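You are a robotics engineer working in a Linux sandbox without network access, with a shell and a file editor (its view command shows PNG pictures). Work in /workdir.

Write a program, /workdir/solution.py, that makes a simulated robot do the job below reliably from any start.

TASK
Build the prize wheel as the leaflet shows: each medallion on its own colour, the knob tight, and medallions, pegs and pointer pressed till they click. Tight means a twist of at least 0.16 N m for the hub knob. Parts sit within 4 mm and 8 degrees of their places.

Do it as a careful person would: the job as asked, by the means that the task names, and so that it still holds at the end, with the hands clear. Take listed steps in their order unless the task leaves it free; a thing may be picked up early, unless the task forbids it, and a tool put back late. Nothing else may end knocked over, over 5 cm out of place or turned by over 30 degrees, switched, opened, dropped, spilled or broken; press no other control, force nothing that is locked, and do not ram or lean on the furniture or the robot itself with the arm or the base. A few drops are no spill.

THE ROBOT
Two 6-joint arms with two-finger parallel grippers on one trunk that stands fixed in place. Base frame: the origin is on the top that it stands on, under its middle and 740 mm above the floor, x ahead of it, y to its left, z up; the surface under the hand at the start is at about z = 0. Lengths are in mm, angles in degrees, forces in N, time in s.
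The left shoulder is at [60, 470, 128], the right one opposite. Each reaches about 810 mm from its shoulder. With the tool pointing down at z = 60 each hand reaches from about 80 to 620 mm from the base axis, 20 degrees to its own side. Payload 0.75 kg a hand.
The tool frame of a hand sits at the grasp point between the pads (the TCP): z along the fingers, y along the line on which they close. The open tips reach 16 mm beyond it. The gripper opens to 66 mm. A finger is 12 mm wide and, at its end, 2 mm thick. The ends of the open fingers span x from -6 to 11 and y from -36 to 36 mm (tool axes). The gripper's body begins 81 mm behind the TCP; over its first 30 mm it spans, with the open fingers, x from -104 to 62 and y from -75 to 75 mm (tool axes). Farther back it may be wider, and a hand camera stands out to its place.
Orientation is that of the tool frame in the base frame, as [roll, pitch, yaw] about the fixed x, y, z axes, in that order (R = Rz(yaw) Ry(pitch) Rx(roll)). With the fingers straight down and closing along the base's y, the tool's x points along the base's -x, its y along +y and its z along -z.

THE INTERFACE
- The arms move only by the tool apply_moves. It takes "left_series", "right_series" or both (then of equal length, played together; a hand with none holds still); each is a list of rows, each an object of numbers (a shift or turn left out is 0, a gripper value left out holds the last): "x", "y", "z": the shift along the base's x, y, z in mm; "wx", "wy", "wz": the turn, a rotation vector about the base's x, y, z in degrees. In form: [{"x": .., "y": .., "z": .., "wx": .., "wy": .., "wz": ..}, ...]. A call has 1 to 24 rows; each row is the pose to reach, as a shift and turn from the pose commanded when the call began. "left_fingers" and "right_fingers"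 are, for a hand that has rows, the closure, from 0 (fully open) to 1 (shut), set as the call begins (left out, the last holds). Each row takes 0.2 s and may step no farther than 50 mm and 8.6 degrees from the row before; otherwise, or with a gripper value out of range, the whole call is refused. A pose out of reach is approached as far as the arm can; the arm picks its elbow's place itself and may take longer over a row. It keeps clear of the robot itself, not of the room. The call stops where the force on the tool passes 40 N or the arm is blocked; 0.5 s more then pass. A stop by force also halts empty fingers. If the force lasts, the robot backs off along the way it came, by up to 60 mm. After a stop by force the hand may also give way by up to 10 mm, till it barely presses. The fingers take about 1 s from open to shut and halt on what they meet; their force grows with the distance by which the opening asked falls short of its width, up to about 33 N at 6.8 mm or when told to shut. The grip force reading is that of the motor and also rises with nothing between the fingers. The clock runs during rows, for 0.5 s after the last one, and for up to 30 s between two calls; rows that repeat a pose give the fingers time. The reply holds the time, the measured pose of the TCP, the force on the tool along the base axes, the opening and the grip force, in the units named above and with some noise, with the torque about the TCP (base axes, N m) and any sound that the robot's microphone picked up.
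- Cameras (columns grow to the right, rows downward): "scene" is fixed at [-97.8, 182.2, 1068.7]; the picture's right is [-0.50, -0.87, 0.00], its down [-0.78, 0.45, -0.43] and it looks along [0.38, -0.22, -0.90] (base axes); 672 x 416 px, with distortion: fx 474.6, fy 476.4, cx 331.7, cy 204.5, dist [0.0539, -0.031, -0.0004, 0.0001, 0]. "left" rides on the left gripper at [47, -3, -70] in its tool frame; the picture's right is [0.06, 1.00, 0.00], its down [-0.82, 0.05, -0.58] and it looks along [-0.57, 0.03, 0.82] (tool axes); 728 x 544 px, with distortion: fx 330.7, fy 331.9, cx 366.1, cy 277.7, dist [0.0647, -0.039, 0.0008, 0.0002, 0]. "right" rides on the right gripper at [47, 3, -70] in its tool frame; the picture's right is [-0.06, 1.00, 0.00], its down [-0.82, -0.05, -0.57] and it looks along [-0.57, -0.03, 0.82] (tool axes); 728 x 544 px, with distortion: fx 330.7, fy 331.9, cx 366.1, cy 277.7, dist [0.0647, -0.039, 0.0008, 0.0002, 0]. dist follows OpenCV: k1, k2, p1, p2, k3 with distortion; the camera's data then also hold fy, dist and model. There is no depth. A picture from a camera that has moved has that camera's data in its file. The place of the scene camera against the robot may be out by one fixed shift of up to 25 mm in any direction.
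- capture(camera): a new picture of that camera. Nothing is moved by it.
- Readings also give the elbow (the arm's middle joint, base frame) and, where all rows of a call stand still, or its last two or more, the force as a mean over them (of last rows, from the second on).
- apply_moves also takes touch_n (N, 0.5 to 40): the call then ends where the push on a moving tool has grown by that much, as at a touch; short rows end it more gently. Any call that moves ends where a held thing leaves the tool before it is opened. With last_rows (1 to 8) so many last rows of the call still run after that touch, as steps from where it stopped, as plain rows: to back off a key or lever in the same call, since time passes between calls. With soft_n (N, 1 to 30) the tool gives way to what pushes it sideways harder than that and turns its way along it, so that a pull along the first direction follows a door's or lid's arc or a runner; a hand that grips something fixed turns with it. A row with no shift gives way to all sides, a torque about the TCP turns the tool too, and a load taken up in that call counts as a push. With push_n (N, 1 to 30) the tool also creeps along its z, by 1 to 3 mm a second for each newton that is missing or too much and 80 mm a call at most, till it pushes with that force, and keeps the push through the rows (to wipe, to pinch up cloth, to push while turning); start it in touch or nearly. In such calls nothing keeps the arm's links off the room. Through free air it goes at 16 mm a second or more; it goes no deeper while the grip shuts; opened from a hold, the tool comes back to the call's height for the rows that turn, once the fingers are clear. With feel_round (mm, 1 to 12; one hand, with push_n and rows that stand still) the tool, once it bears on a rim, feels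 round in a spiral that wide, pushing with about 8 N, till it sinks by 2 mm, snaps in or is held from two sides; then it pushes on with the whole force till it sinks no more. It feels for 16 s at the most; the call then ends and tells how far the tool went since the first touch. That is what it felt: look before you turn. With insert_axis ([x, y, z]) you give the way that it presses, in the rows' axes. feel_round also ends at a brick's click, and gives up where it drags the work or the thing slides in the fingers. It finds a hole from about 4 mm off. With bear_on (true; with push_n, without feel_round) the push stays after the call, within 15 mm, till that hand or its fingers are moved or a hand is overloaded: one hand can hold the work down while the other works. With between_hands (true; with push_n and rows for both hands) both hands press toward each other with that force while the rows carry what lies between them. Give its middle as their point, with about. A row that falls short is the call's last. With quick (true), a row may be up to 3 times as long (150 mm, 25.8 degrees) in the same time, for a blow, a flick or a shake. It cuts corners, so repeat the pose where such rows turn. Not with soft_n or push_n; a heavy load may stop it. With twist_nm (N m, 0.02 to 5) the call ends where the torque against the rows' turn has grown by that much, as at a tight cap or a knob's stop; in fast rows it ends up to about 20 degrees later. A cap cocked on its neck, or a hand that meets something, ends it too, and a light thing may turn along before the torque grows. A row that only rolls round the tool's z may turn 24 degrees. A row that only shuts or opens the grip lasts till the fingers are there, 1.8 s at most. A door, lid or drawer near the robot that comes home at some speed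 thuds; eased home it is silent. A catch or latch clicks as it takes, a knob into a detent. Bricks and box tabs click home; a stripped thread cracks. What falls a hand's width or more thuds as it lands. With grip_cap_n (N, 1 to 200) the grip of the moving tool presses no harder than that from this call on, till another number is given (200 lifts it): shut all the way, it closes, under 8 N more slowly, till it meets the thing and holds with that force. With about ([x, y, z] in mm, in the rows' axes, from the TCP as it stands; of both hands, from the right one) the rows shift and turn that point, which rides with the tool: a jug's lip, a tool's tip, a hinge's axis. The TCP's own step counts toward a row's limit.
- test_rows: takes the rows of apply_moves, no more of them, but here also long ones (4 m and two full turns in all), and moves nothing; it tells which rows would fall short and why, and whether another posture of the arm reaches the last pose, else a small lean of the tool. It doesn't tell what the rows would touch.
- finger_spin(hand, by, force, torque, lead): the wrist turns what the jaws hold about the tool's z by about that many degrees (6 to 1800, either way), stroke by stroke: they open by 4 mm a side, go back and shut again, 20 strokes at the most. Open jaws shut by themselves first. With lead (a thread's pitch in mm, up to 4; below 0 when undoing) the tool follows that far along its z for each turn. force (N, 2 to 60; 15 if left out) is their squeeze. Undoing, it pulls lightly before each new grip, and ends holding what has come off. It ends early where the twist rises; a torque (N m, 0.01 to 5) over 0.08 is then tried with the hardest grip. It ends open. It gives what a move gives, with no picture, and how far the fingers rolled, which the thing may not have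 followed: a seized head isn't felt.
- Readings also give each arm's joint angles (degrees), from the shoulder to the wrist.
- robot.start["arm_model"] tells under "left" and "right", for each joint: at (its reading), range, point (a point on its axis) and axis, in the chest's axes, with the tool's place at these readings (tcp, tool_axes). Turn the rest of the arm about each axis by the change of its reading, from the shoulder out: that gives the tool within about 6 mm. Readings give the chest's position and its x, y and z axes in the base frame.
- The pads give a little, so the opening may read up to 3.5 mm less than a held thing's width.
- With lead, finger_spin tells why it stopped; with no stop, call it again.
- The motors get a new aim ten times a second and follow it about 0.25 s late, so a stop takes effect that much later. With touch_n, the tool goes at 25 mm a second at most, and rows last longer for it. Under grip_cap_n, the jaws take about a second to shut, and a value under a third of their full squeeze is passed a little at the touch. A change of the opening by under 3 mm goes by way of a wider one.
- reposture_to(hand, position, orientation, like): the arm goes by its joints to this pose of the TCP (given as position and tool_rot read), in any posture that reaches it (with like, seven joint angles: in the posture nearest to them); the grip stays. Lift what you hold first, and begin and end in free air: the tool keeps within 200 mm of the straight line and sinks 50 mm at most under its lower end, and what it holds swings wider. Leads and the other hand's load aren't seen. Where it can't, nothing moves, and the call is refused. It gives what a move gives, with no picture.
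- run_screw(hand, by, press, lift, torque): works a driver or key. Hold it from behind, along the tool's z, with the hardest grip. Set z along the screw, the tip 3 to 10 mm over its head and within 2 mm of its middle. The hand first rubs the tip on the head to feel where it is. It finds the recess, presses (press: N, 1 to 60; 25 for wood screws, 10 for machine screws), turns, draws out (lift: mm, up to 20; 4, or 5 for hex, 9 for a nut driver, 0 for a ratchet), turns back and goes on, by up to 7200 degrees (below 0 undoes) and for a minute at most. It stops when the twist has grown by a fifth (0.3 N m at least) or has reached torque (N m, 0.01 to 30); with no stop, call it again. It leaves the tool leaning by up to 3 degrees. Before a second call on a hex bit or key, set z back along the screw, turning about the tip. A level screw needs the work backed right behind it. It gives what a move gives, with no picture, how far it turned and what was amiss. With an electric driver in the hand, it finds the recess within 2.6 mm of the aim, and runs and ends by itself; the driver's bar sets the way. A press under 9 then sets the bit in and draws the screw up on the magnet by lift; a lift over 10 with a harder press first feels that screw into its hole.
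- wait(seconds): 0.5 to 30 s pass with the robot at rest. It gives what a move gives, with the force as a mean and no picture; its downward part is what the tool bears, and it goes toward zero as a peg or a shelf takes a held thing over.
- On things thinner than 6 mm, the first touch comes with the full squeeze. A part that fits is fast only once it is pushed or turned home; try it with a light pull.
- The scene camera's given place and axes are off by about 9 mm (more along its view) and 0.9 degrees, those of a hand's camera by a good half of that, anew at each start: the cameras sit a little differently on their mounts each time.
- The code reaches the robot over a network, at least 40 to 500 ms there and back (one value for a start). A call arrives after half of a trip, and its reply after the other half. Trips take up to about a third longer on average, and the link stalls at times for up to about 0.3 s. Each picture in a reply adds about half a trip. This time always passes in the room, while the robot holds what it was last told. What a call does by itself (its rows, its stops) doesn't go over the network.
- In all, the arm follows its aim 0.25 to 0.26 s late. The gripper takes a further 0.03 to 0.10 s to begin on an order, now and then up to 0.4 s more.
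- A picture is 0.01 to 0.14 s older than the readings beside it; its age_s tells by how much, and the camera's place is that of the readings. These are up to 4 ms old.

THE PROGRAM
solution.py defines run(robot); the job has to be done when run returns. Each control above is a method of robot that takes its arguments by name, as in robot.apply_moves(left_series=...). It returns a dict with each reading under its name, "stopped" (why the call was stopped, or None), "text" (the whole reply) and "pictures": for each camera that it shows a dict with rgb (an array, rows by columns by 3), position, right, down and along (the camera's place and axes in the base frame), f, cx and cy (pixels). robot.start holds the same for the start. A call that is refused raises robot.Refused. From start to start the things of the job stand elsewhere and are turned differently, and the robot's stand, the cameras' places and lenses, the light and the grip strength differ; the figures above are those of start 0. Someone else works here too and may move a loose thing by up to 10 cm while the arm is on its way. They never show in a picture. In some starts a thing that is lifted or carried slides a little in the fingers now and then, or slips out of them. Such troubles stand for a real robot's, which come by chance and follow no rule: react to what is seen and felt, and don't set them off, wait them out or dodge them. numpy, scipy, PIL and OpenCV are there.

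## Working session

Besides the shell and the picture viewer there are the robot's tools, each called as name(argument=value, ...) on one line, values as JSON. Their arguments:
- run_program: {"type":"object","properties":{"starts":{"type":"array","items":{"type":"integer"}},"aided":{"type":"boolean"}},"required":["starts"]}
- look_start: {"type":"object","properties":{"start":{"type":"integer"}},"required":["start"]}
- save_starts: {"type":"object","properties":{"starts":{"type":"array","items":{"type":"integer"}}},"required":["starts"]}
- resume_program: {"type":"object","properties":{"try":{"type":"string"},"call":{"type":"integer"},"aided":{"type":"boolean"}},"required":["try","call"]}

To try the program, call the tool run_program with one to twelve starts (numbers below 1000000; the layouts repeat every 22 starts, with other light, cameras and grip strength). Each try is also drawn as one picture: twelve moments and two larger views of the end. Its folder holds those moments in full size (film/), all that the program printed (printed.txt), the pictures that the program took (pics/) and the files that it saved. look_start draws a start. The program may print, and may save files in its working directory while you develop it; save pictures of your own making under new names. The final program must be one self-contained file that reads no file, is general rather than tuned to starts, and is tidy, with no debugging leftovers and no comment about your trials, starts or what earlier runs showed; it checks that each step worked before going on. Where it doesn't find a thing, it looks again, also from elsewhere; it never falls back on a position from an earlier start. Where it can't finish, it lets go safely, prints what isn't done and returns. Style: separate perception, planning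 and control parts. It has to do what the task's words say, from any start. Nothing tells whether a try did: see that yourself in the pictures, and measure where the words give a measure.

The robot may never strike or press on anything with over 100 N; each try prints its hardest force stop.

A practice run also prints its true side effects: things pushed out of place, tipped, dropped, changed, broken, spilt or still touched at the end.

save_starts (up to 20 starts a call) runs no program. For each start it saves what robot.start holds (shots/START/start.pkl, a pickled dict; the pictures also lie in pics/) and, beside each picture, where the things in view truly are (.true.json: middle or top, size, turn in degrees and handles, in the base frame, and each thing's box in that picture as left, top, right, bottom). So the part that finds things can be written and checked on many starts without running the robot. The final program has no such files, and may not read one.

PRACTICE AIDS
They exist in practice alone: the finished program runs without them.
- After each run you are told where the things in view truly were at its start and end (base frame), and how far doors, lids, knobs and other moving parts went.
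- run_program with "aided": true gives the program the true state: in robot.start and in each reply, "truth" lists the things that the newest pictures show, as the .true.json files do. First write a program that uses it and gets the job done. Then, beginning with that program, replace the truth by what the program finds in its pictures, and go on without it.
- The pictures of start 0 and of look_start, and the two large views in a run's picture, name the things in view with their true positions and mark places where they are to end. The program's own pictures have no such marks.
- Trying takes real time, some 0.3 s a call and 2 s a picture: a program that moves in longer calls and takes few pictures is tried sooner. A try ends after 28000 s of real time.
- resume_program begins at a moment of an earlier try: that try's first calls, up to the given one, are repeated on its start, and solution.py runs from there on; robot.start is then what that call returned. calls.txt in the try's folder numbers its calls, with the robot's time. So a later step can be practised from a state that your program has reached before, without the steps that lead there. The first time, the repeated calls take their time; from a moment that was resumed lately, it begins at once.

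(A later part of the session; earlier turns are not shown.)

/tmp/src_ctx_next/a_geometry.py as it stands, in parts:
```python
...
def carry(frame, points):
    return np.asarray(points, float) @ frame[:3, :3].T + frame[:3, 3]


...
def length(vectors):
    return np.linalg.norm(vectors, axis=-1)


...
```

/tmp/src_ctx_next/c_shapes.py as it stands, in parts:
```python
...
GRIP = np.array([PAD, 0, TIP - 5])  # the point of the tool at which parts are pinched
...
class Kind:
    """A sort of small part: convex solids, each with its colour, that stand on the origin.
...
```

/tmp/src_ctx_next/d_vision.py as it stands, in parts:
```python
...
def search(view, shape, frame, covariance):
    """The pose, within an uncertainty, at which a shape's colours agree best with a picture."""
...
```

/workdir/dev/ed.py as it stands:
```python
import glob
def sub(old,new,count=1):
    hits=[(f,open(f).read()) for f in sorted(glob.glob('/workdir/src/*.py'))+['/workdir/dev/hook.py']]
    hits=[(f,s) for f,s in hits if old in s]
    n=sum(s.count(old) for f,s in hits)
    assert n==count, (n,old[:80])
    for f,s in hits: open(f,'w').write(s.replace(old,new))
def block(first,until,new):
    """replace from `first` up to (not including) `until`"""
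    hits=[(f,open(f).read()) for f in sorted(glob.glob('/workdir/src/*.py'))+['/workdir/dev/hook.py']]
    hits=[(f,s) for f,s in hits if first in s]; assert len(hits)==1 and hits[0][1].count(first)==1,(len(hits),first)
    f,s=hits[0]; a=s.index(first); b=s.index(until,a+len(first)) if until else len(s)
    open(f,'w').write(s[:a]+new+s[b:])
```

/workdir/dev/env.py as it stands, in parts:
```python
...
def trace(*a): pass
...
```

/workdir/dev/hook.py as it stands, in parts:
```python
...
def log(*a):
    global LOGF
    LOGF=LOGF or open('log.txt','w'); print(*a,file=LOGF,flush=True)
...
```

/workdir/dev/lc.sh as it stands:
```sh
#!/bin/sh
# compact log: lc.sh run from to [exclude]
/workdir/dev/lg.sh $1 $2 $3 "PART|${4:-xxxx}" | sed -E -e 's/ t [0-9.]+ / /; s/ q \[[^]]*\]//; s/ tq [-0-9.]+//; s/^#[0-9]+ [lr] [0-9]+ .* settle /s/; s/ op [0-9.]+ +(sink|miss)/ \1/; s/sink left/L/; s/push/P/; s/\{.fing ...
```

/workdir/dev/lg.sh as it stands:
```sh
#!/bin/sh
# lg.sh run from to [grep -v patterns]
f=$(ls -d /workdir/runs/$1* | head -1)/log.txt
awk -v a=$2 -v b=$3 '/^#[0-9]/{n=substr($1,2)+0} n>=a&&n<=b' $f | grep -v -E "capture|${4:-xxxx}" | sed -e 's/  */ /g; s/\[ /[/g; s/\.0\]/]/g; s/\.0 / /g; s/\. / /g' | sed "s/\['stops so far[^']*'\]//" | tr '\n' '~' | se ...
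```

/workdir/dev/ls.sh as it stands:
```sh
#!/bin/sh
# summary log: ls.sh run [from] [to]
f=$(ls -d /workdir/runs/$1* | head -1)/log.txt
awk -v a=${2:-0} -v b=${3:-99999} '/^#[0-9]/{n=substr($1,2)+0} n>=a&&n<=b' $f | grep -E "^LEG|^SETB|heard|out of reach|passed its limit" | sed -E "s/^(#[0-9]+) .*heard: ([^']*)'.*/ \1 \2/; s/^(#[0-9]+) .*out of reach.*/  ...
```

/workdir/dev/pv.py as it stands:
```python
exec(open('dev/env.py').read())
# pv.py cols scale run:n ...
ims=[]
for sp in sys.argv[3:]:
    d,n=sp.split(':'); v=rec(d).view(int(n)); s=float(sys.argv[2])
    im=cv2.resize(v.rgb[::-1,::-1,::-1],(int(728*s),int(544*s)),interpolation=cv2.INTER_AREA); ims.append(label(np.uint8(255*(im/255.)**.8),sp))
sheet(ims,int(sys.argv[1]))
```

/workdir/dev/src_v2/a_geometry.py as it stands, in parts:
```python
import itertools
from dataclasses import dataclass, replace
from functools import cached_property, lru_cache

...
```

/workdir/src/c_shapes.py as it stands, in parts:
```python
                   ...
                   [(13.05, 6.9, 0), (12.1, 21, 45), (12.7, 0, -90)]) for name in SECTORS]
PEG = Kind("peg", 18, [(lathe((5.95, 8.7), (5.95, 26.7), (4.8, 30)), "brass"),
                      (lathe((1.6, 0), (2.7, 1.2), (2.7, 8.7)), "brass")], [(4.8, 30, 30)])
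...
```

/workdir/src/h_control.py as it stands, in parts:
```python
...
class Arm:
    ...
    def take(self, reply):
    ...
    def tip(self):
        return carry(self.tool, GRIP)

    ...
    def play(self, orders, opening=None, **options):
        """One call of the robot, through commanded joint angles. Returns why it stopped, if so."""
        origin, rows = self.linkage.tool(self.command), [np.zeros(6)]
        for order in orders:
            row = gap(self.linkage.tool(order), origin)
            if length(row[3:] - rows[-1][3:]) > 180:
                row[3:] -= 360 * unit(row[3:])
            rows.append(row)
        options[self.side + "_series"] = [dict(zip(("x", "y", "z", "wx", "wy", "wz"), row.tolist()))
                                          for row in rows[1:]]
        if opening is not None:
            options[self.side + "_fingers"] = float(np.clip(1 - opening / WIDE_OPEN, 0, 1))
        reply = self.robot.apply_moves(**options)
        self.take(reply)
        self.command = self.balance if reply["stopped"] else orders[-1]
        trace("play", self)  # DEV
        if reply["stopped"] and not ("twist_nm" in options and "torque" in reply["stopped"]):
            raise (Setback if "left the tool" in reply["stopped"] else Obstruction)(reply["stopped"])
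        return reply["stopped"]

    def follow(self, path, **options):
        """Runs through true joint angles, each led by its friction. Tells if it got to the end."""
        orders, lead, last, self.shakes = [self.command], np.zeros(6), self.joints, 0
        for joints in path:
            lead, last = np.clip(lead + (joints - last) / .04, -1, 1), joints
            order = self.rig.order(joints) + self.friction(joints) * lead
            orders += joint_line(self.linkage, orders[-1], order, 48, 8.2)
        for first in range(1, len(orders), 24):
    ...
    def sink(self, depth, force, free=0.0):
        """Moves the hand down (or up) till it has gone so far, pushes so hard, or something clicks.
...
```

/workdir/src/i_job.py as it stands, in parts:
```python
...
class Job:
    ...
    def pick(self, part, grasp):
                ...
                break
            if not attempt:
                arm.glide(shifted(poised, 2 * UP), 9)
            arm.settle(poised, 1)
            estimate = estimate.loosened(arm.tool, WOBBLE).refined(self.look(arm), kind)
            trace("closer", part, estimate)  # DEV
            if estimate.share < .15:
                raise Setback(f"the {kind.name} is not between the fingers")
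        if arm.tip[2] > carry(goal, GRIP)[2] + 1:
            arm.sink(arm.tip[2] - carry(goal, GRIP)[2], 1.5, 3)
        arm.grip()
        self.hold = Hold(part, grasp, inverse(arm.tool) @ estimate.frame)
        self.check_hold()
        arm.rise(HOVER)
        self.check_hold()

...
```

```bash
cd /workdir && dev/lc.sh 053_start120 505 525 "sight" | cut -c1-200;  dev/lc.sh 053_start142 484 500 "sight" | cut -c1-200; dev/lc.sh 053_start142 618 666 "sight" | cut -c1-160
```

```text
 EXAM 0.83 0.81 [-0.4 0.3 -0.9 -0 0.1 -0.7] ERR [-6.7 -1.9 -1.4] tilt 0/0
#506 r 5 go s[-1.7 -0.3 -0.3] s[-2.5 -1.1 -0.4] s[-1.9 -2.2 -0.2] s[-2 -2.3 -0.2] s[-2.1 -2.3 -0.2] s[-1.7 -1.9 -0.4] s[-2.1 -2.1 -0.4] s[-2.2 -2.1 -0.4]
 CLOSER 0.80 [0.1 0.1 0.2 0 -0 -0] ERR [-6.7 -1.8 -1.1] tilt 0/0 s[-2.5 -2.3 -0.6] s[-2.5 -2.4 -0.6] s[-4.4 -2.7 -0] s[-4.6 -2.6 0.1]
SETBACK #519 the right hand does not get to its place 
#520 r 1 [186.6 -373.3 24.6] f [-0.3 1 -2.3] op 48.4 ["right hand out of reach, approached as far as the arm can: row 1 (row 1: the arm would meet the robot's body; short by 8 mm and 1 degrees)"]
#521 r 8 go
LEG #521 red medallion [184.3 -376.8 9.9] up 1 cost 0.7 ('right', 20, 0) op 48 48 seat [330.2 5.3 41.8] turn 0
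#522 r 24 [227.6 -511.2 240.6] f [-0.7 1.3 -5.4] op 48.4 
#523 r 1 go
#525 r 24 F0.27} [210.2 -378.2 82.5] f [1.7 0.4 4.5] op 48.4 
#484 r 5 go s[1.6 1 -0] s[-1.7 -1.3 -0.1] s[-1.7 -1.6 -0] s[-2 -1.8 0.2] s[-2.2 -1.9 0.1] s[-2 -1.9 -0] s[-2.2 -2 -0.1] s[-2.3 -2.1 -0.2]
 CLOSER 0.80 [0.1 0.2 0.1 0 0 0.1] ERR [-5.9 -2.2 -1.2] tilt 0/0 s[-2.6 -2.4 -0.4] s[-3.8 -3.4 -0] s[-3.6 -2.7 -0.2] s[-3.5 -2.9 -0.3]
SETBACK #497 the right hand does not get to its place 
#498 r 1 [187.7 -373.9 24.4] f [0.7 -0.9 -1.2] op 48.2 ["right hand out of reach, approached as far as the arm can: row 1 (row 1: the arm would meet the robot's body; short by 8 mm and 1 degrees)"]
#499 r 8 go
LEG #499 red medallion [185.1 -377.2 9.8] up 1 cost 0.7 ('right', 20, 0) op 48 48 seat [330.1 5.1 41.8] turn 0
#500 r 24 [225.1 -511.8 238.2] f [0.3 0.4 -5.4] op 48.2 
s[0 -0.2 -1.2]
 HOLD 0.77 [-0.1 0.1 -0.1 -0.1 1.9] 0.78 [-0.3 0.1 0.3 -0.1 2.3] ERR [-1.9 -2.5 -0.6] tilt 0/2 guide socket 0.66 [0.5 0.7 -0.2] LINE way [-1.2 -2 -6.3] target [
#620 r 1 go s[0.6 0.1 1.7] s[-0.8 0.1 -0]
 HOLD 0.76 [-0.2 0.1 -0.2 -0.1 1.7] 0.77 [-0.4 0.1 0.7 -0 2.6] ERR [-1.9 -2.6 0.1] tilt 0/1 guide socket 0.64 [0.4 0.7 -0] LINE way [1.1 0.3 0.1] target [280.5 
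 HOLD 0.77 [-0.2 0.1 -0.2 -0.1 1.6] 0.77 [-0.4 0.1 0.6 -0 2.4] ERR [-1.2 -3 0.1] tilt 0/1 guide socket 0.63 [0.4 0.6 -0.1] LINE way [0.3 -0.4 1] target [280.4 2
#629 r 4 [278.3 33.2 76.5] f [-1.5 -6.5 2.9] L 11 P 0.3
#630 r 4 [278 33.9 75] f [-3.5 -6.9 6] L 9.5 P 2.0
#631 r 4 [277.9 34.7 73.7] f [-4 -7.5 8.3] L 8.2 P 3.8
#632 r 4 [277.5 36.1 72.2] f [-5.4 -10.6 10.9] L 6.7 P 5.1
#633 r 4 [276.9 37 72] f [-6 -9.6 15.4] L 6.5 P 7.7
#634 r 4 [276.6 37.9 71.8] f [-4 -7.8 16.9] L 6.2 P 8.6 sink left 6.2 push 8.5
#635 r 4 [276.3 39.5 72] f [-6.2 -9.3 19.7] L 6.4 P 10.5
#636 r 4 [275.9 40.4 71.8] f [-5.3 -9.3 22.7] L 6.2 P 12.6
#637 r 4 [275.9 40.9 72.7] f [0.6 1 0.9] op 10.6 
#638 r 2 go s[-0.2 -0.9 -1]
 HOLD 0.77 [-0.1 0.1 -0.1 -0.1 2] 0.78 [-0.2 0.1 0.3 -0.1 2.5] ERR [-1.6 -2.6 -0.2] tilt 0/2 guide socket 0.66 [0.5 0.5 -0.2] LINE way [0.3 0.8 -9.8] target [27
#641 r 1 go s[0.6 1.2 1.7] s[1.6 1.1 -0.5] s[-1.2 -0.6 1] s[-1 -0.8 1.3] s[-0.7 -0.2 0.3]
 HOLD 0.76 [-0.1 0.1 -0.1 -0.1 2] 0.77 [-0.4 0.1 0.7 -0 2.7] ERR [-1.1 -2.3 0.3] tilt 0/1 guide socket 0.63 [0.4 0.5 -0.1] LINE way [0.8 0.3 -0.2] target [278.8
#648 r 4 [276.5 40.1 77.7] f [-1.9 -3.4 4.3] L 11.9 P 0.4
#649 r 4 [276 40.6 74.8] f [-4.4 -10.3 4.8] L 9 P 1.5
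#650 r 4 [275.9 41.4 73.8] f [-2.9 -4.3 8.7] L 8 P 3.9
#651 r 4 [275.3 42.7 72.3] f [-5.4 -10.2 12.5] L 6.5 P 5.3
#652 r 4 [274.8 44.4 72.3] f [-5 -8.5 16.8] L 6.5 P 8.0
#653 r 4 [274.6 45.5 72.4] f [-5.2 -9.9 16.4] L 6.6 P 8.7
#654 r 4 [274.2 46.7 72.2] f [-2 -1.8 19.4] L 6.3 P 9.6 sink left 6.3 push 9.5
#655 r 4 [273.9 47.6 72.1] f [-4 -3.9 20.4] L 6.2 P 12.7
#656 r 4 [274 47.8 72.9] f [0.5 1.7 2.9] op 10.6 
#657 r 2 go s[-1.4 -0.9 -2.1]
 HOLD 0.77 [0.3 0.1 -0.4 -0 3.9] 0.77 [0.2 0.1 0.1 0 4.6] ERR [-2.1 -2.6 -0.1] tilt 1/4 guide socket 0.66 [0.4 0.6 -0.1]
SETBACK #659 the peg does not go in 
#660 r 1 [274.9 45.5 94] f [1 2 0.3] op 10.6 
#661 r 4 go
LEG #661 peg [501.7 -19.8 13.1] up 1 cost 0.5 ('right', 20, 0) op 34 34 seat [287 13.9 43] turn 0
#662 r 3 go s[0.2 0.2 -0.6]
 HOLD 0.76 [0.3 0.1 -0.5 -0 3.7] 0.76 [0.4 0.1 -0.3 -0 4.4] ERR [-1.4 -3.4 -0] tilt 3/6 guide socket 0.70 [0.4 0.5 -0.3]
SETBACK #664 the seat of the peg has moved 
#665 r 1 [284.7 22.2 116] f [-2.4 -6.4 -2.2] op 10.6 
#666 r 2 go
LEG #666 peg [501.7 -19.8 13.1] up 1 cost 0.3 ('right', 20, 0) op 34 34 seat [276.8 37 43] turn 0
```

```bash
cd /workdir && dev/lc.sh 053_start142 666 790 "sight|guide" | sed -E 's/HOLD [^E]*ERR/H/; s/ target.*//; s/ s\[[^]]*\]//g' | grep -v "^#[0-9]* [lr] [0-9]* go *$" | cut -c1-130
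```

```text
LEG #666 peg [501.7 -19.8 13.1] up 1 cost 0.3 ('right', 20, 0) op 34 34 seat [276.8 37 43] turn 0
 H [-1.7 -3.1 -0.5] tilt 3/6 LINE way [0.4 0.5 -31.5]
 H [-1.8 -2.2 0.2] tilt 1/1 LINE way [-0.1 0 0.2]
#673 r 4 [274.3 43.2 76.6] f [-4.3 -11.6 2.1] L 10.6 P -0.2
#674 r 4 [273.9 44.6 75.7] f [-3 -5.6 5.4] L 9.7 P 2.0
#675 r 4 [273.9 45.3 73.6] f [-4.2 -7.7 8.5] L 7.5 P 3.8
#676 r 4 [273.6 46.8 72.7] f [-4.9 -9.2 11.8] L 6.6 P 5.7
#677 r 4 [273.6 48.1 72.7] f [-4.6 -5.4 13.7] L 6.6 P 6.2
#678 r 4 [273 48.6 72.4] f [-2.8 -6.1 12.6] L 6.3 P 6.3
#679 r 4 [273 49.3 72.6] f [-2.3 -2.5 16.3] L 6.5 P 6.8 sink left 6.5 push 6.7
#680 r 4 [272.7 50.4 72.3] f [-4.7 -10.1 18.1] L 6.2 P 9.1
#681 r 4 [272.4 51.5 72.3] f [-4.4 -8.6 20.2] L 6.2 P 11.9
#682 r 4 [272.4 51.9 72.2] f [-4.6 -9.1 21.1] L 6.1 P 12.7
#683 r 4 [272.5 52.7 73.1] f [0.2 -0.3 0.9] op 10.6 
 H [-1.9 -3.2 -0.4] tilt 0/2 LINE way [-0.2 -0.2 -11.3]
 H [-2 -2.7 -0] tilt 0/2 LINE way [-0.2 0.4 0.4]
#691 r 4 [272.9 49.9 77.5] f [-1.2 -2.8 4.5] L 11.5 P 0.7
#692 r 4 [272.9 50.9 75.4] f [-2.5 -5.2 6.6] L 9.4 P 2.4
#693 r 4 [272.6 51.7 73.8] f [-1.4 -2 9.7] L 7.8 P 4.5
#694 r 4 [272.7 52.4 72.9] f [-3 -4.3 10.7] L 6.9 P 6.4
#695 r 4 [272.6 53.3 72.7] f [-3.2 -7.4 13.5] L 6.7 P 7.0
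#696 r 4 [272.5 54.1 72.5] f [-4.8 -9.4 15.4] L 6.5 P 7.3
#697 r 4 [272 55.1 72.7] f [-1.8 -3.9 16.2] L 6.6 P 8.0 sink left 6.6 push 7.9
#698 r 4 [272 55.9 72.4] f [-4.2 -9.5 19.1] L 6.4 P 10.3
#699 r 4 [271.7 57.1 72.2] f [-4.8 -6.7 22.7] L 6.1 P 12.5
#700 r 4 [271.9 57.8 71.9] f [-4.9 -5.2 21.5] L 5.8 P 12.4
#701 r 4 [271.8 58.2 71.9] f [-4.5 -6.9 22.2] L 5.8 P 13.1
#702 r 4 [272.2 58.4 73] f [-2.1 -4.5 0.4] op 10.6 
 H [-0.6 -3.4 -0.3] tilt 0/1 LINE way [-2.5 -4.2 -8.4]
 H [-1 -3.3 0.4] tilt 1/1 LINE way [-0.3 -0.2 1]
#710 r 4 [272.4 53.7 77.9] f [-1.4 -5.5 2.6] L 12.1 P 0.8
#711 r 4 [272.5 53.6 75.5] f [-3 -9.9 4.6] L 9.7 P 2.6
#712 r 4 [272.5 54.9 74.1] f [-1.6 -5.2 8.2] L 8.3 P 4.3
#713 r 4 [272.1 55.9 73] f [-3.4 -8 10.4] L 7.2 P 6.1
#714 r 4 [271.8 57.3 72.6] f [-3.8 -8.6 14.2] L 6.8 P 7.9
#715 r 4 [271.8 58.2 72.6] f [-2.3 -5.4 16.7] L 6.7 P 8.7 sink left 6.7 push 8.6
#716 r 4 [272 59.5 72.4] f [-3.4 -5.4 18.8] L 6.5 P 10.6
#717 r 4 [271.5 60.2 72.4] f [-5.1 -10.1 18.9] L 6.5 P 12.4
#718 r 4 [271.4 60.6 72.4] f [-2.1 -3.9 21] L 6.5 P 13.1
#719 r 4 [271.9 60.8 73.1] f [1.1 2.8 0] op 10.6 
 H [-1.3 -2.4 -0.1] tilt 0/2 LINE way [0.9 -1.9 -9.7]
 H [-1.4 -3.1 0.3] tilt 0/2 LINE way [0.1 -0 0]
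#728 r 4 [272.3 58.7 76.5] f [-2.1 -7.6 2.5] L 10.6 P 0.0
#729 r 4 [272.5 59.6 75.4] f [-3.3 -9 4.5] L 9.4 P 2.1
#730 r 4 [272.3 60.5 73.8] f [-3.4 -6.2 7.7] L 7.8 P 4.2
#731 r 4 [272.2 61.5 72.9] f [-4.3 -9.1 9.3] L 6.9 P 6.0
#732 r 4 [272 62.7 72.5] f [-3.9 -8.4 14.3] L 6.5 P 8.3
#733 r 4 [272.1 63.6 72.6] f [-4.9 -10.5 15.8] L 6.6 P 9.0
#734 r 4 [272.1 64.5 72.4] f [-1.6 -4.5 17.4] L 6.4 P 9.6 sink left 6.4 push 9.5
#735 r 4 [272 65.9 72.3] f [-4.5 -6.3 20.4] L 6.3 P 11.6
#736 r 4 [271.9 66.6 72.3] f [-4.7 -10 22.4] L 6.2 P 12.7
#737 r 4 [272.1 66.9 72.9] f [0.5 -0.3 -0.1] op 10.6 
 H [-1.5 -2.3 -0.3] tilt 1/4
SETBACK #740 the peg does not go in 
#741 r 1 [273.6 66.9 96.6] f [-0.8 -2.4 -2.4] op 10.6 
LEG #742 peg [501.7 -19.8 13.1] up 1 cost 1 ('right', 20, 0) op 34 34 stage 1 [110 -15 0] turn 0
 H [-2 -0.9 0.3] tilt 5/9
#746 r 5 go L 9.8 P -4.1
#748 r 4 [112.5 -9 28.9] f [-1.8 -9.7 3.6] L 3.1 P -0.3
#749 r 4 [112.4 -8.5 28.9] f [-1 -5.1 5.9] L 3.1 P 1.8
#750 r 1 [112.5 -8.3 28.9] f [-1.6 -2.7 -0.6] op 10.6 
#751 r 4 F0.48} [112.5 -8.1 29.1] f [-0.2 -2.4 0.6] op 33.6 
 inspect [298 106 42.] 4
 inspect [286 42 42.] 4
 inspect [334 -18 42.] 4
```

```bash
cd /workdir && dev/ls.sh 053_start142 560 1118 | cut -c1-150; dev/lc.sh 053_start142 790 900 "sight|guide" | sed -E 's/HOLD [^E]*ERR/H/; s/ target.*//; s/ s\[[^]]*\]//g' | grep -v "^#[0-9]* [lr] [0-9]* go *$" | cut -c1-130 | head -50; grep -E "^#(62[0-9]|63[0-9]|64[0-9]) capture" runs/053_start142/log.txt
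```

```text
 #565 snap
#568 peg [500 -20 15] up 1 cost 0 (r 20, 0) seat [286 13 43]
SETBACK #659 the peg does not go in 
#661 peg [501 -19 13] up 1 cost 0 (r 20, 0) seat [287 13 43]
SETBACK #664 the seat of the peg has moved 
#666 peg [501 -19 13] up 1 cost 0 (r 20, 0) seat [276 37 43]
SETBACK #740 the peg does not go in 
#742 peg [501 -19 13] up 1 cost 1 (r 20, 0) stage 1 [110 -15 0]
#804 peg [110 -15 15] up 1 cost 0 (r 20, 0) seat [400 -15 43] #840 snap
#843 peg [260 -223 19] up 1 cost 0 (r 10, 0) seat [315 -14 43] #877 snap
#880 peg [298 -287 19] up 1 cost 0 (r 10, 0) seat [274 54 43] #907 snap
#910 peg [496 -411 15] up 1 cost 0 (r 10, 0) seat [316 -14 43] turn 119
#921 peg [496 -411 15] up 1 cost 0 (r 10, 0) seat [316 -19 43] #962 snap
#965 peg [218 -454 15] up 1 cost 0 (r 20, 0) seat [276 55 43] #992 snap
#995 peg [218 -294 6] up 0 cost 4 (r -40, 0) stage 1 [125 -45 0]
#1022 peg [125 -45 15] up 1 cost 0 (l 20, 0) seat [313 126 43] #1047 snap
#1060 spacer [335 -305 33] up 1 cost 0 (r 10, 0) seat [355 -68 22]
#1090 pointer [434 -233 13] up 1 cost 0 (r 10, 270) seat [354 -64 80] #1113 snap
 inspect [110 -15 0.] 4
 ADOPT peg 0.76 [110.5 -15.1 15] [0 0 1] ERR [-2.5 -1.1 0] tilt 0/0
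LEG #804 peg [110.5 -15.1 15] up 1 cost 0.4 ('right', 20, 0) op 34 34 seat [400.1 -15 43] turn 0
#805 r 24 [237.9 -507.1 247.8] f [5.7 -0.7 5] op 65.5 
 EXAM 0.80 0.78 [-0.2 1 -0.4 0.1 0.1 -1.1] ERR [-2.7 -0.1 -0.4] tilt 0/0
 CLOSER 0.79 [-0.1 0.2 0.4 0.1 0.2 0.5] ERR [-2.8 0.1 0] tilt 0/0
#814 r 1 F1.0} [110.9 -7.7 32.3] f [0.1 -2.3 -0.6] op 10.6 
#815 r 2 [110.9 -7.6 32.5] f [0.3 -1.8 0.9] op 10.6 
 H [-0.6 -3.7 -1.9] tilt 0/1 LINE way [-3.8 -0.1 -27.3]
 H [-1.2 -4.1 -2] tilt 0/0 LINE way [1.1 0.3 -0.2]
 H [-1 -3.7 -1.8] tilt 0/0 LINE way [-0 1 0.9]
 H [-0.9 -3 -1.9] tilt 0/0 LINE way [-0.1 0.5 0.1]
#836 r 4 [395.1 -6.6 80.2] f [1.3 1.8 4.4] L 12.1 P 1.0
#837 r 4 [394.3 -6.9 76.1] f [-7.2 -9.9 4] L 8 P 2.2
#838 r 4 [394.8 -6.1 74.2] f [-6.8 -11.2 7.7] L 6.2 P 3.3
#839 r 4 [396.3 -5.3 73.3] f [-3.4 -4.4 11.2] L 5.2 P 4.7
#840 r 4 [396.8 -4.8 70] f [0.8 1.7 12.8] op 10.6 ['heard: snap'] L 1.9 P 5.5
#841 r 2 [397.6 -4.6 70.9] f [2.9 2.7 1.1] op 10.6 
#842 r 4 F0.48} [397.3 -4.1 70.8] f [2 4.4 0.6] op 33.6 
CHECKPOINT 843 peg real 1961 cpu 180
LEG #843 peg [260.5 -223.8 19] up 1 cost 0.1 ('right', 10, 0) op 34 34 seat [315.2 -14.8 43] turn 0
 EXAM 0.83 0.78 [-0.2 -0.1 -0.4 0.3 -0.1 0.9] ERR [-4.7 -3 -0.4] tilt 0/0
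 CLOSER 0.77 [0.3 0.4 -0.2 0.1 -0.2 0.1] ERR [-4.4 -2.6 -0.6] tilt 0/0
#854 r 1 F1.0} [262.8 -216.5 34.9] f [0.5 -2 0.3] op 10.6 
#855 r 2 [262.8 -216.4 35] f [0.4 -1.6 -0.5] op 10.6 
 H [-1.4 -3.5 -0.4] tilt 0/1 LINE way [-1.3 -6.1 -27.2]
 H [-1.8 -3.2 -1.2] tilt 1/0 LINE way [0.5 1.1 0.3]
 H [-2 -3.5 -0.7] tilt 0/0 LINE way [0.7 0.7 -0.7]
 H [-2.3 -2.8 -0.8] tilt 0/0 LINE way [0.2 1.4 -0]
#874 r 4 [317 -6.9 80] f [-4.6 -9.7 1] L 12 P 0.7
#875 r 4 [316.9 -6.7 78] f [-6.3 -12.1 4.5] L 10 P 2.2
#876 r 4 [317 -6.5 76.8] f [-5 -8.4 8.6] L 8.9 P 4.2
#877 r 4 [316.9 -6.5 73.2] f [-5.9 -12.5 9.9] op 10.6 ['heard: snap'] L 5.3 P 4.9
#878 r 2 [317.1 -6.5 73.6] f [0.2 0.1 0.8] op 10.6 
#879 r 4 F0.48} [317.1 -6.5 73.7] f [0.8 1.1 -1.3] op 33.6 
CHECKPOINT 880 peg real 2037 cpu 185
LEG #880 peg [298 -287.8 19] up 1 cost 0.1 ('right', 10, 0) op 34 34 seat [274.6 54.4 43] turn 0
 EXAM 0.82 0.78 [-0 0.6 -0.8 0.1 -0.4 -0.8] ERR [-5.2 -3.2 -0.8] tilt 0/0
 CLOSER 0.76 [0.3 0.4 -0.6 0 0 -0.9] ERR [-4.8 -2.9 -1.5] tilt 0/0
#890 r 1 F1.0} [300.9 -280 32.9] f [-2.6 -2.7 -0.7] op 10.6 
#891 r 2 [301 -279.9 33] f [-2 -2.5 0.4] op 10.6 
 H [-0.9 -2.5 -0.9] tilt 0/1 LINE way [-0.7 -6.1 -28.2]
#623 capture right
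#628 capture right
#640 capture right
#647 capture right
```

```bash
cd /workdir && grep -E "^#(83[0-9]|87[0-9]|90[0-9]) capture" runs/053_start142/log.txt | tr '\n' ' '; dev/lc.sh 053_start142 568 619 "sight|guide" | sed -E 's/ target.*//' | grep -v "^#[0-9]* [lr] [0-9]* go *$" | cut -c1-170 | head -50; python3 dev/pv.py 2 .9 053_start142:628 053_start142:647 053_start142:835 053_start142:873
```

```text
#831 capture right #835 capture right #873 capture right #903 capture right CHECKPOINT 568 peg real 1366 cpu 132
LEG #568 peg [500.7 -20.8 15] up 1 cost 0.2 ('right', 20, 0) op 34 34 seat [286.4 13.8 43] turn 0
#571 r 21 go s[-3.2 0.8 1]
 EXAM 0.83 0.73 [0.9 0.5 -1 0.5 -0.3 -1.3] ERR [-2.5 -5.5 -1] tilt 0/0
#574 r 6 go s[0.7 -0.3 0.8]
 CLOSER 0.74 [0.1 0.7 -1 -0.1 0.2 2] ERR [-2.3 -4.8 -1.9] tilt 0/0 L 1.7 P -4.4
#577 r 4 [503.1 -14.1 27] f [-14.4 -14.8 0.2] L -5.8 P -3.4
#578 r 1 F1.0} [503.6 -12.5 27.6] f [-5.8 -5.7 0.3] op 10.6 
#579 r 2 [503.7 -12.5 27.6] f [-5.6 -6 2.2] op 10.6 
#581 r 11 go s[1.2 -2.1 -1.4]
 HOLD 0.76 [-0.6 0.2 0.1 -0.1 -0.6] 0.76 [-0.7 0.2 0.3 -0.1 -0.6] ERR [-1.3 -2.8 -0] tilt 0/1 LINE way [-0.3 2.5 -28.8]
#584 r 3 go s[0.4 0.4 -0.3]
 HOLD 0.75 [-0.7 0.1 0.1 0 -1] 0.75 [-1 0.1 0.7 0 -0.6] ERR [-2.2 -2.9 -0.1] tilt 1/1 LINE way [-0.3 -0.2 -0]
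#587 r 4 [285 22.7 76.6] f [-3.4 -5 3.5] L 11.3 P 0.4
#588 r 4 [284.2 24 74.1] f [-5.7 -10.5 5.3] L 8.8 P 1.4
#589 r 4 [283.9 24.6 73] f [-5.5 -10.3 9.5] L 7.7 P 3.6
#590 r 4 [283.5 25.5 71.9] f [-5.6 -9.7 14.2] L 6.6 P 5.5
#591 r 4 [282.6 26.9 72] f [-4 -5.5 15.9] L 6.7 P 6.8 sink left 6.7 push 6.7
#592 r 4 [282 27.9 71.5] f [-3.4 -4.9 17.6] L 6.2 P 8.8
#593 r 4 [281.5 28.8 71.5] f [-7.4 -12 21.7] L 6.2 P 11.5
#594 r 4 [281.1 29.8 71.4] f [-9.8 -13.9 22.7] L 6.1 P 12.6
#595 r 4 [281.1 30.3 72.4] f [-1.7 -5.7 0.1] op 10.6 
#596 r 2 go s[-0 0.9 -1.3]
 HOLD 0.77 [-0.1 0.1 -0.2 -0.1 2] 0.77 [-0.2 0.1 0.1 -0 2.4] ERR [-1.9 -2.5 0.3] tilt 2/5 LINE way [-0.2 -2.4 -7.3]
#599 r 1 go s[1.6 1.9 2.3] s[1.2 0.9 0] s[-0.6 -1.2 -0.6] s[-0.8 -1 -1.1] s[-1.2 -0.5 -0.9] s[-0.6 1.2 1] s[-0.8 0.5 0.5]
 HOLD 0.77 [-0.1 0.1 -0.2 -0.1 1.9] 0.77 [-0.3 0.1 0.6 -0 2.7] ERR [-1.3 -3.2 -0.5] tilt 0/1 LINE way [0.6 -0.3 -0.6]
#608 r 4 [281.3 26.9 75.9] f [-4.7 -10.5 3.4] L 10.5 P 0.2
#609 r 4 [280.6 27.9 74.8] f [-3.7 -7.3 6.4] L 9.4 P 2.5
#610 r 4 [280.5 29.1 73.1] f [-5.1 -8.9 8.4] L 7.7 P 3.5
#611 r 4 [279.7 30.4 72.2] f [-5.6 -9.7 12.4] L 6.8 P 5.5
#612 r 4 [279.4 31.1 72] f [-4.4 -4.7 15.1] L 6.5 P 7.6 sink left 6.5 push 7.5
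#613 r 4 [279 32.5 71.7] f [-5.5 -12.3 16.9] L 6.2 P 9.5
#614 r 4 [278.2 34 71.6] f [-5.3 -7.2 22.8] L 6.1 P 12.3
#615 r 4 [277.5 35.5 71.8] f [-4.3 -3.9 23.5] L 6.2 P 12.9
#616 r 4 [277.6 36.1 72.5] f [1.6 1.3 2.2] op 10.8 
#617 r 3 go s[0 -0.2 -1.2]
 HOLD 0.77 [-0.1 0.1 -0.1 -0.1 1.9] 0.78 [-0.3 0.1 0.3 -0.1 2.3] ERR [-1.9 -2.5 -0.6] tilt 0/2 LINE way [-1.2 -2 -6.3]
```

View /workdir/out/a.png

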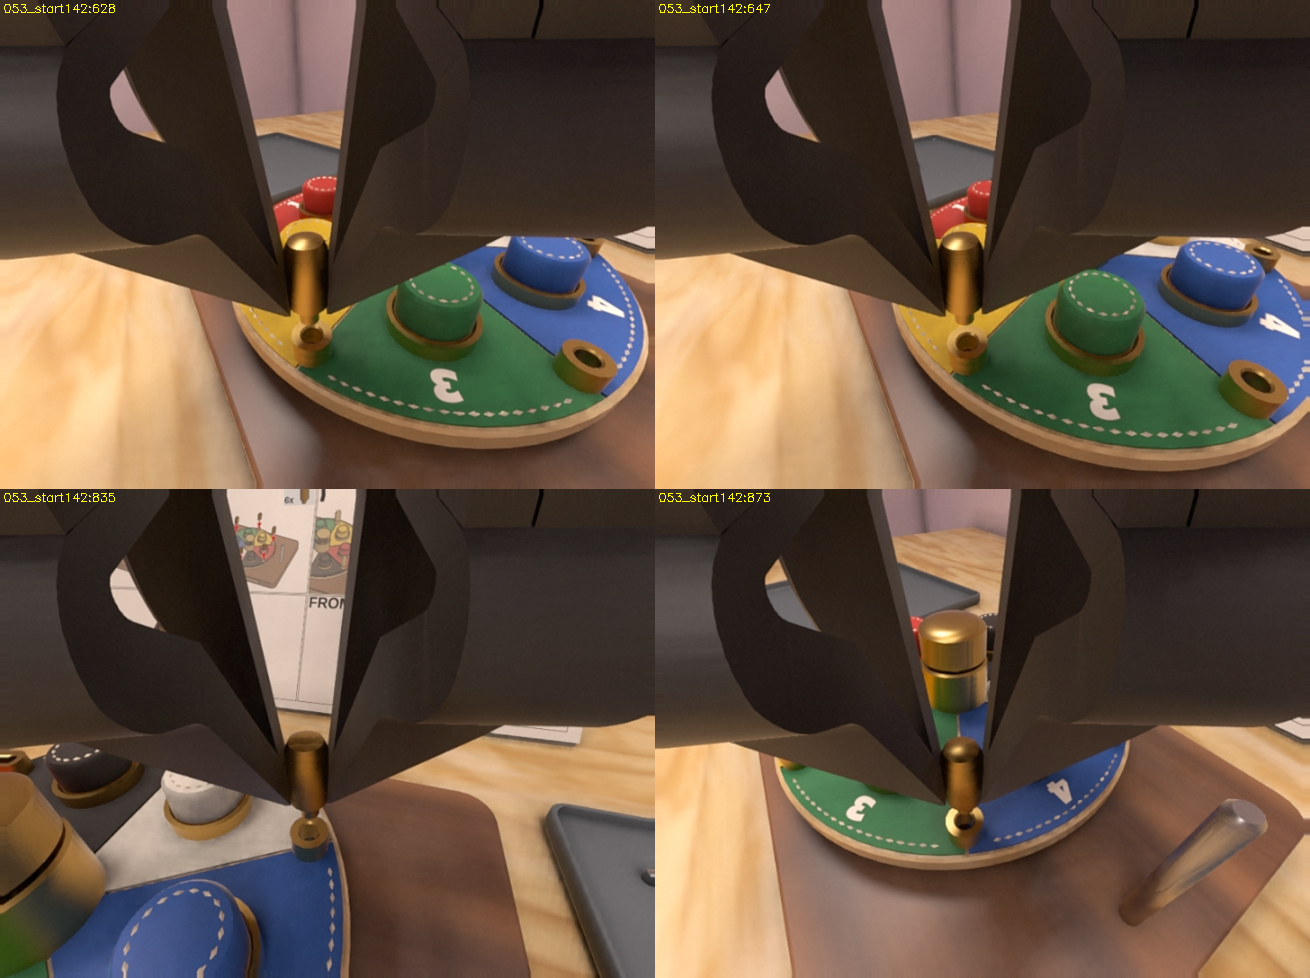

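```bash
cd /workdir && cat > /tmp/s2.py <<'EOF'
import glob,re,numpy as np,collections
D=collections.defaultdict(list)
for f in sorted(glob.glob('/workdir/runs/047*/log.txt')+glob.glob('/workdir/runs/053*/log.txt')):
    kind=None;seq=None
    for l in open(f):
        if l.startswith('LEG'): kind=l.split('[')[0].split()[-1]+(' lying' if float(re.search(r'up (\S+)',l)[1])<.9 else ''); seq=None
        elif 'CLOSER' in l: seq=[]
        elif l.strip().startswith('sink') and seq is not None: seq.append(float(l.split()[2]))
        elif "fingers': 1.0" in l and seq is not None: D[kind].append(seq); seq=None
for k,v in D.items():
    print(k,len(v),'with sink',sum(map(bool,v)),' '.join('%.1f>%.1f'%(s[0],s[-1]) for s in v if s))
EOF
python3 /tmp/s2.py; grep -n "GRIP =\|^TIP\|PAD" src/*.py | head -5
```

```text
bearing 17 with sink 17 3.4>0.3 4.6>0.6 4.5>0.4 3.9>0.3 4.2>0.2 3.1>0.4 3.2>-0.2 4.8>-0.1 4.6>-0.3 5.9>-0.5 2.8>0.2 4.4>0.6 3.9>0.2 4.1>-0.4 4.2>-0.1 3.8>0.2 3.7>0.7
wheel 68 with sink 17 2.0>-0.1 1.2>0.7 1.0>0.6 1.5>0.5 1.4>-0.4 1.6>0.7 1.3>0.2 2.7>-0.6 1.4>1.3 1.5>0.8 1.3>-1.4 3.0>-1.0 2.2>-2.2 2.1>-2.8 2.2>-0.1 2.0>-1.7 1.3>-0.4
knob 19 with sink 18 2.8>-0.7 2.8>-1.2 5.1>-1.6 4.2>0.8 4.3>-0.9 4.8>0.5 3.0>-0.4 2.8>-1.4 2.4>-1.0 3.1>-0.8 3.5>-0.6 3.0>-1.1 2.7>0.2 2.8>0.1 4.2>-2.2 3.7>0.9 4.1>-0.9 1.3>-0.0
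medallion 60 with sink 6 1.2>-0.9 2.2>-0.9 1.9>-0.8 1.3>-1.0 1.4>-1.7 1.4>-1.8
peg 61 with sink 9 1.2>0.1 1.6>-1.8 1.7>-5.8 1.5>-1.9 1.3>-0.9 1.0>0.6 2.2>-1.0 1.9>-0.2 1.2>0.8
peg lying 16 with sink 15 4.8>0.3 3.2>1.0 4.1>1.0 4.3>0.8 3.3>0.8 3.8>-1.1 6.3>0.2 3.2>0.1 5.1>0.9 4.6>0.2 4.8>0.3 4.6>0.7 3.8>-0.2 3.5>0.6 4.6>0.2
spacer 10 with sink 2 1.4>-0.2 1.3>-1.4
pointer 11 with sink 0 
src/c_shapes.py:17:PAD, TIP = 3.3, 16.0  # tool x of the middle of the fingers, tool z of their ends
src/c_shapes.py:18:GRIP = np.array([PAD, 0, TIP - 5])  # the point of the tool at which parts are pinched
src/g_planning.py:19:        balls += [(PAD + x, y * side, TIP - back, back / 20) for x, y in section for side in (1, -1)]
src/g_planning.py:385:        tool = pose(top, axes) @ pose([-PAD - min(lean, 4), 0, -TIP])
```

```bash
cd /workdir && cat > /tmp/e3.py <<'EOF'
exec(open('/workdir/dev/ed.py').read())
sub('''import itertools
from dataclasses''','''import itertools
import re
from dataclasses''')
sub('''        if arm.tip[2] > carry(goal, GRIP)[2] + 1:
            arm.sink(arm.tip[2] - carry(goal, GRIP)[2], 1.5, 3)
''','''        for tolerance in (2, 2.5):
            if abs(arm.tip[2] - carry(goal, GRIP)[2]) > tolerance:
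                arm.sink(arm.tip[2] - carry(goal, GRIP)[2], 1.5, 3)
''')
sub('''        self.take(reply)
        self.command = self.balance if reply["stopped"] else orders[-1]
        trace("play", self)  # DEV
        if reply["stopped"] and not ("twist_nm" in options and "torque" in reply["stopped"]):
            raise (Setback if "left the tool" in reply["stopped"] else Obstruction)(reply["stopped"])
        return reply["stopped"]
''','''        self.take(reply)
        orders, stopped = [self.command, *orders], reply["stopped"]
        self.command = self.balance if stopped else orders[-1]
        if stopped and not ("twist_nm" in options and "torque" in stopped):
            raise (Setback if "left the tool" in stopped else Obstruction)(stopped)
        short = re.search(r"row (\\d+): [^)]*short by ([\\d.]+) mm", reply["text"])
        if short and not stopped:  # a row that falls short ends the call: go on from there
            last, missing = int(short[1]), float(short[2])
            share = missing / max(length((rows[last] - rows[last - 1])[:3]), missing, 1)
            self.command = orders[last] + share * (orders[last - 1] - orders[last])
            if orders[last + 1:]:
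                return self.play(orders[last + 1:], opening, **options)
        return stopped
''')
sub('''PEG = Kind("peg", 18,''','''PEG = Kind("peg", 19,''')
EOF
python3 /tmp/e3.py; cat dev/env.py dev/ck.py; cat dev/an56.py | head -40
```

```text
import os
os.environ['OMP_NUM_THREADS']=os.environ['OPENBLAS_NUM_THREADS']='1'
import glob,pickle,time,json,sys
for _f in sorted(glob.glob('/workdir/src/*.py')): exec(compile(open(_f).read(),_f,'exec'))
np.set_printoptions(suppress=True,precision=2,linewidth=200)
def dots(im,px,sc,col=(0,255,255),rad=1):
    for u in px:
        if abs(u).max()<2000: cv2.circle(im,tuple(np.round(((u+.5)*sc-.5)*8).astype(int).tolist()),int(8*rad),col,-1,cv2.LINE_AA,3)
    return im
def draw(v,Ps,sc=1,im=None,col=(0,255,255),rad=1):
    if im is None: im=cv2.resize(v.rgb[:,:,::-1],None,fx=sc,fy=sc,interpolation=cv2.INTER_CUBIC if sc>1 else cv2.INTER_AREA)
    return dots(im,v.project(Ps),sc,col,rad)
def sheet(ims,cols,name='out/a.png'):
    ims=list(ims)
    while len(ims)%cols: ims.append(ims[0]*0)
    cv2.imwrite(name,np.vstack([np.hstack(ims[i:i+cols]) for i in range(0,len(ims),cols)]))
def trace(*a): pass
class Rec:
    def __init__(s,d):
        s.d=d; s.D=D=pickle.load(open(d+'/log.pkl','rb')); st=D['start']; s.marks=D['marks']; s.rigs={}
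        for k,(g,v) in D['rigs'].items(): s.rigs[k]=HandRig(Linkage(st['arm_model'][k],st['chest position']),g); s.rigs[k].values[:len(v)]=v
        s.meta=D['views']; F=sorted([f for f in glob.glob(d+'/pics/*.png')],key=lambda f:int(os.path.basename(f).split('_')[0]))
        for m,f in zip(s.meta,F[-len(s.meta):] if len(F)>=len(s.meta) else F[3:]): m['file']=f
    def view(s,m,final=True):
        if not isinstance(m,dict): m=[x for x in s.meta if x['n']==m][0]
        pic=dict(m['pic'],rgb=cv2.imread(m['file'])[:,:,::-1].copy()); v=View(pic if m['side'] else balanced(pic)); v.m=m; raw=v.pose; v.pose=m['pose']; v.n=m['n']
        if m['side']:
            v.rig=s.rigs[m['side']]; v.joints=m["joints"] if int(s.d[5:8])>32 else v.rig.linkage.sharpen(m["joints"],raw@inverse(v.rig.given))
            if final: v.pose=v.rig.camera(v.joints)
            for o in Fingers(m['opening']).sides: v.hide(carry(v.pose@inverse(v.rig.mount),o),3)
        return v
    def truth(s):
        T=[]
        for m in s.meta:
            for t in m['truth'] or []:
                if not any(t['name']==u['name'] and length(np.subtract(t['centre'],u['centre']))<4 for u in T): T.append(t)
        return T
def kind_of(t):
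    n=t['name']
    for k in KINDS:
        if n.endswith(k.name): return k
def frame_of(t,flip=False):
    k=kind_of(t); c=np.array(t['centre'],float)
    if k is POINTER: return level(c+polar(20,t['yaw'])-UP*9.5,t['yaw']+180)
    A=np.eye(3)
    if t['tilt']>45: A=rot([0,0,t['yaw']+90+180*flip])@rot([0,t['tilt'],0])
    return pose(c,A)@pose(-UP*k.height/2)
def crop(v,c,half,sc,*sets):
    u=v.project(np.array([c]))[0].round().astype(int); M=np.float32([[sc,0,(half-u[0]+.5)*sc-.5],[0,sc,(half-u[1]+.5)*sc-.5]])
    im=cv2.warpAffine(v.rgb[:,:,::-1],M,(int(2*half*sc),)*2,flags=cv2.INTER_CUBIC); im=np.uint8(255*(im/255.)**.75)
    for P,col in zip(sets,((255,255,0),(255,0,255),(0,255,0))): dots(im,v.project(P)-u+half,sc,col,.8)
    return im[::-1,::-1].copy()
def label(im,s,y=12): cv2.putText(im,s,(3,y),0,.4,(0,255,255),1); return im
_R={}
def rec(n):
    if n not in _R: _R[n]=Rec(glob.glob('runs/%s*'%n)[0] if '_' not in n else 'runs/'+n)
    return _R[n]
SURV='005_start5 005_start21 006_start1 006_start2 006_start6 006_start9 006_start10 006_start12 006_start17 006_start19'.split()
import re
class _U(pickle.Unpickler):
    def persistent_load(s,n): return None if n=='SPY' else eval(n,globals())
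def load(d,n):
    N=sorted(int(re.findall(r'ck(\d+)',f)[0]) for f in glob.glob('runs/%s/ck*.pkl'%d)); n=[x for x in N if x>=n][0]
    return _U(open('runs/%s/ck%d.pkl'%(d,n),'rb')).load()[0],n
exec(open('dev/env.py').read())
exec(open('dev/ck.py').read())
def best(V,k,spot):
    res=sorted(scrutinise(V,k,[np.array(spot,float)]),key=lambda r:-r[0]); r=res[0]
    return '%s %.2f L%.2f t%.0f'%(k.name[:5],r[0],locate(V,k,r[1],0)[0],np.degrees(np.arccos(r[1][2,2])))
if sys.argv[1]=='0':
    R=rec('052_start3'); print(best([R.view(n) for n in (431,434,437,440)],POINTER,(348,-438,0)))
for d in sys.argv[2:]:
    d='047_start'+d; R=rec(d)
    for name,t,n0,n1,ns,fl in pickle.load(open('runs/%s/cases.pkl'%d,'rb')):
        c=np.array(t['centre'],float); V=[R.view(n) for n in ns]
        K={'knob':[PEG,MEDALLIONS[1],MEDALLIONS[5],POINTER],'yell':[KNOB,PEG],'peg':[KNOB,SPACER],'spac':[PEG,MEDALLIONS[5]],'red ':[MEDALLIONS[2],POINTER],'blac':[KNOB,SPACER]}.get(name[:4])
        if K and V: print(name[:5],t['tilt'],'->',' | '.join(best(V,k,[*c[:2],fl]) for k in K),flush=True)
```

```bash
cd /workdir && dev/ls.sh 053_start559 | cut -c1-150; grep "PART" runs/053_start559/log.txt | cut -c1-80 | grep -v spare; grep -E "ADOPT|inspect" runs/053_start559/log.txt | cut -c1-120;  dev/lc.sh 053_start120 205 250 sight | cut -c1-150 | head -30; grep "PART knob" runs/053_start120/log.txt
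```

```text
#147 bearing [526 -260 6] up 1 cost 0 (r 20, 0) seat [357 63 22]
#177 wheel [400 328 20] up 1 cost 0 (l 0, 0) seat [357 62 34]
#330 knob [396 23 51] up 1 cost 2 (l 0, 0) seat [356 61 67]
SETBACK #345 the knob is not in the hand 
SETBACK #346 stopped in row 1 (left hand): the held thing left the tool
#459 knob [208 -466 9] up 1 cost 3 (r -30, 0) stage 1 [125 45 0]
#481 knob [125 45 9] up 1 cost 1 (l 0, 0) seat [356 61 67]
#585 yellow [210 -146 10] up 1 cost 0 (l 20, 0) seat [404 38 41] #622 snap
#624 blue [342 -156 14] up 1 cost 0 (r 10, 0) seat [330 15 41] turn 155
#635 blue [342 -156 14] up 1 cost 0 (r 10, 0) seat [328 16 41] #664 snap
#667 white [507 -104 10] up 1 cost 0 (r 20, 0) seat [383 15 41] #692 snap
#695 green [507 -168 10] up 1 cost 0 (r 20, 0) seat [301 65 41] #737 snap
#739 black [381 -357 14] up 1 cost 0 (r 10, 0) seat [330 16 41] turn -115
#749 black [381 -357 14] up 1 cost 0 (r 10, 0) seat [329 16 41] #769 snap #770 pop #780 snap
#782 red [134 -227 10] up 1 cost 0 (r 10, 0) seat [385 17 41] #809 snap
#812 peg [515 -34 15] up 1 cost 0 (r 20, 0) seat [287 19 43] #838 snap
#841 peg [374 -231 19] up 1 cost 0 (r 10, 0) seat [358 -16 43] #869 snap
#872 peg [515 -344 15] up 1 cost 0 (r 20, 0) seat [428 24 43] #894 snap
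#897 peg [166 -274 15] up 1 cost 0 (r 20, 0) seat [284 103 43] #921 snap
#924 peg [526 -403 15] up 1 cost 0 (r 10, 0) seat [316 -7 43] turn 146
#937 peg [526 -403 15] up 1 cost 0 (r 10, 0) seat [317 -7 43] #963 snap
SETBACK #966 no hand can take the peg to its seat 
SETBACK #966 no hand can take the peg to its seat 
SETBACK #966 no hand can take the peg to its seat 
#1052 peg [322 -97 6] up 0 cost 8 (r 110, 0) stage 0 [237 -88 5]
#1077 peg [230 -75 6] up 0 cost 4 (r -40, 0) stage 1 [110 -15 0]
#1101 peg [110 -15 15] up 1 cost 0 (l 20, 0) seat [275 61 43] #1126 snap
#1140 spacer [422 -183 33] up 1 cost 0 (r 10, 0) seat [358 -57 22]
#1170 pointer [178 -378 9] up 1 cost 0 (r -10, 285) seat [359 -56 80] #1192 snap #1193 pop #1201 snap
  PART wheel 1.00 [400.1 328.2 20.0] up 1.0 
  PART red medallion 0.96 [135.9 -227.7 10.5] up 1.0 
  PART green medallion 0.96 [506.7 -170.2 10.5] up 1.0 
  PART blue medallion 0.95 [342.7 -156.9 14.5] up 1.0 
  PART peg 0.93 [515.9 -34.2 15.0] up 1.0 
  PART peg 0.92 [526.7 -402.4 15.0] up 1.0 
  PART yellow medallion 0.92 [211.9 -146.4 10.5] up 1.0 
  PART bearing 0.90 [526.7 -260.9 6.0] up 1.0 
  PART peg 0.86 [515.9 -344.9 15.0] up 1.0 
  PART spacer 0.86 [422.4 -182.7 33.0] up 1.0 
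  PART white medallion 0.85 [509.2 -103.7 10.5] up 1.0 
  PART peg 0.81 [166.4 -274.2 15.0] up 1.0 
  PART pointer 0.81 [178.9 -377.2 9.5] up 1.0 
  PART black medallion 0.77 [381.2 -356.9 14.5] up 1.0 
  PART peg 0.76 [374.7 -231.7 19.0] up 1.0 
  PART peg 0.61 [322.7 -94.9 6.0] up 0.0 
   inspect [378. -98.   0.] 4
   inspect [ 208. -465.    0.] 4
   inspect [ 380. -357.    4.] 4
  ADOPT black medallion 0.84 [381.6 -357.9 14.5] [0.0 -0.0 1.0] ERR [1.6 1.1 -0.5] tilt 0/0
   inspect [436.  35.  42.] 4
  ADOPT peg 0.71 [438.1 40.6 44.9] [0.3 -0.3 -0.9] ERR [-77.9 77.6 29.9] tilt 154/0
   inspect [ 209. -465.    0.] 4
  ADOPT knob 0.76 [208.1 -466.2 9.0] [0.0 -0.0 1.0] ERR [2.1 -1.2 0.0] tilt 0/0
   inspect [ 424. -182.    4.] 4
  ADOPT spacer 0.70 [422.7 -183.5 33.0] [-0.0 -0.0 1.0] ERR [-0.3 1.5 0.0] tilt 0/0
   inspect [ 526. -402.    0.] 4
   inspect [322.  -6.  42.] 4
   inspect [438.  41.  42.] 4
   inspect [322. -98.   0.] 4
#205 r 11 go s[-0.7 1.1 -0.9]
#208 r 9 go s[-0.6 -0.4 -1.3]
#211 r 5 go s[-0.4 0.6 0.7]
#214 r 19 go s[1.5 -0.4 -1]
 ADOPT knob 0.80 [316.6 -341 13] [0 -0 1] ERR [-5.4 -2 0] tilt 0/0
SETBACK #216 the knob is not where it was seen 
#217 r 1 [305.2 -375.1 94.1] f [-2.2 -1.2 0.6] op 65.9 
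#218 r 2 go
LEG #218 knob [316.6 -341 13] up 1 cost 2.7 ('right', -20, 0) op 54 54 stage 1 [125 45 0] turn 0
#219 r 17 go
#221 r 13 go s[-2.1 -0.6 -1]
 EXAM 0.64 0.82 [-0.4 -0.9 -1.6 0.2 -0 -0.3] ERR [-5.8 -3 -1.6] tilt 0/0
#224 r 5 go s[1.5 0.1 0.4] s[-0.1 0.7 0.3]
 CLOSER 0.83 [-0.1 0.2 0 0 -0 -0.1] ERR [-5.9 -2.7 -1.6] tilt 0/0 L 4.2 P -4.1
#228 r 4 [323.6 -345 21.3] f [-5.4 -0.2 2.2] L 1 P 1.5
#229 r 4 [324.1 -345 21.1] f [-2.2 -0.1 2.7] L 0.8 P 2.6
#230 r 1 F1.0} [324.9 -345 20.9] f [-2.3 0.2 3] op 30.8 
#231 r 2 [324.9 -345 20.9] f [-3 -0.1 2.3] op 30.8 
#232 r 4 go
#233 r 18 go s[1.4 1.3 1.9]
 HOLD 0.81 [0.1 -0.2 -0.2 -0 -0.1] 0.81 [0.2 -0.1 -0.3 -0.1 0.4] ERR [-1.2 -1.9 0.6] tilt 0/1
#236 r 5 go s[-1.2 -0.6 0.5] L 10 P -4.8
#238 r 4 [128.2 56.2 21.9] f [-0.3 2 2.6] L 3.9 P 1.1
#239 r 4 [127.6 55.3 20.9] f [-3.1 -7.9 2.7] L 3 P 1.3
#240 r 4 [127.6 55.3 20.9] f [-0.7 -4.5 6.1] L 3 P 2.0
#241 r 2 [127.6 55.4 21] f [1.5 4.1 0.2] op 30.8 
#242 r 4 F0.18} [127.8 55.8 21.2] f [0.8 1.5 -0.4] op 53.8 
#243 r 4 go
LEG #243 knob [125 45 9] up 1 cost 0.7 ('left', 0, 0) op 54 54 seat [356.1 53.4 67] turn 0
#244 r 24 go
  PART knob 0.87 [320.6 -390.8 13.0] up 1.0 
```

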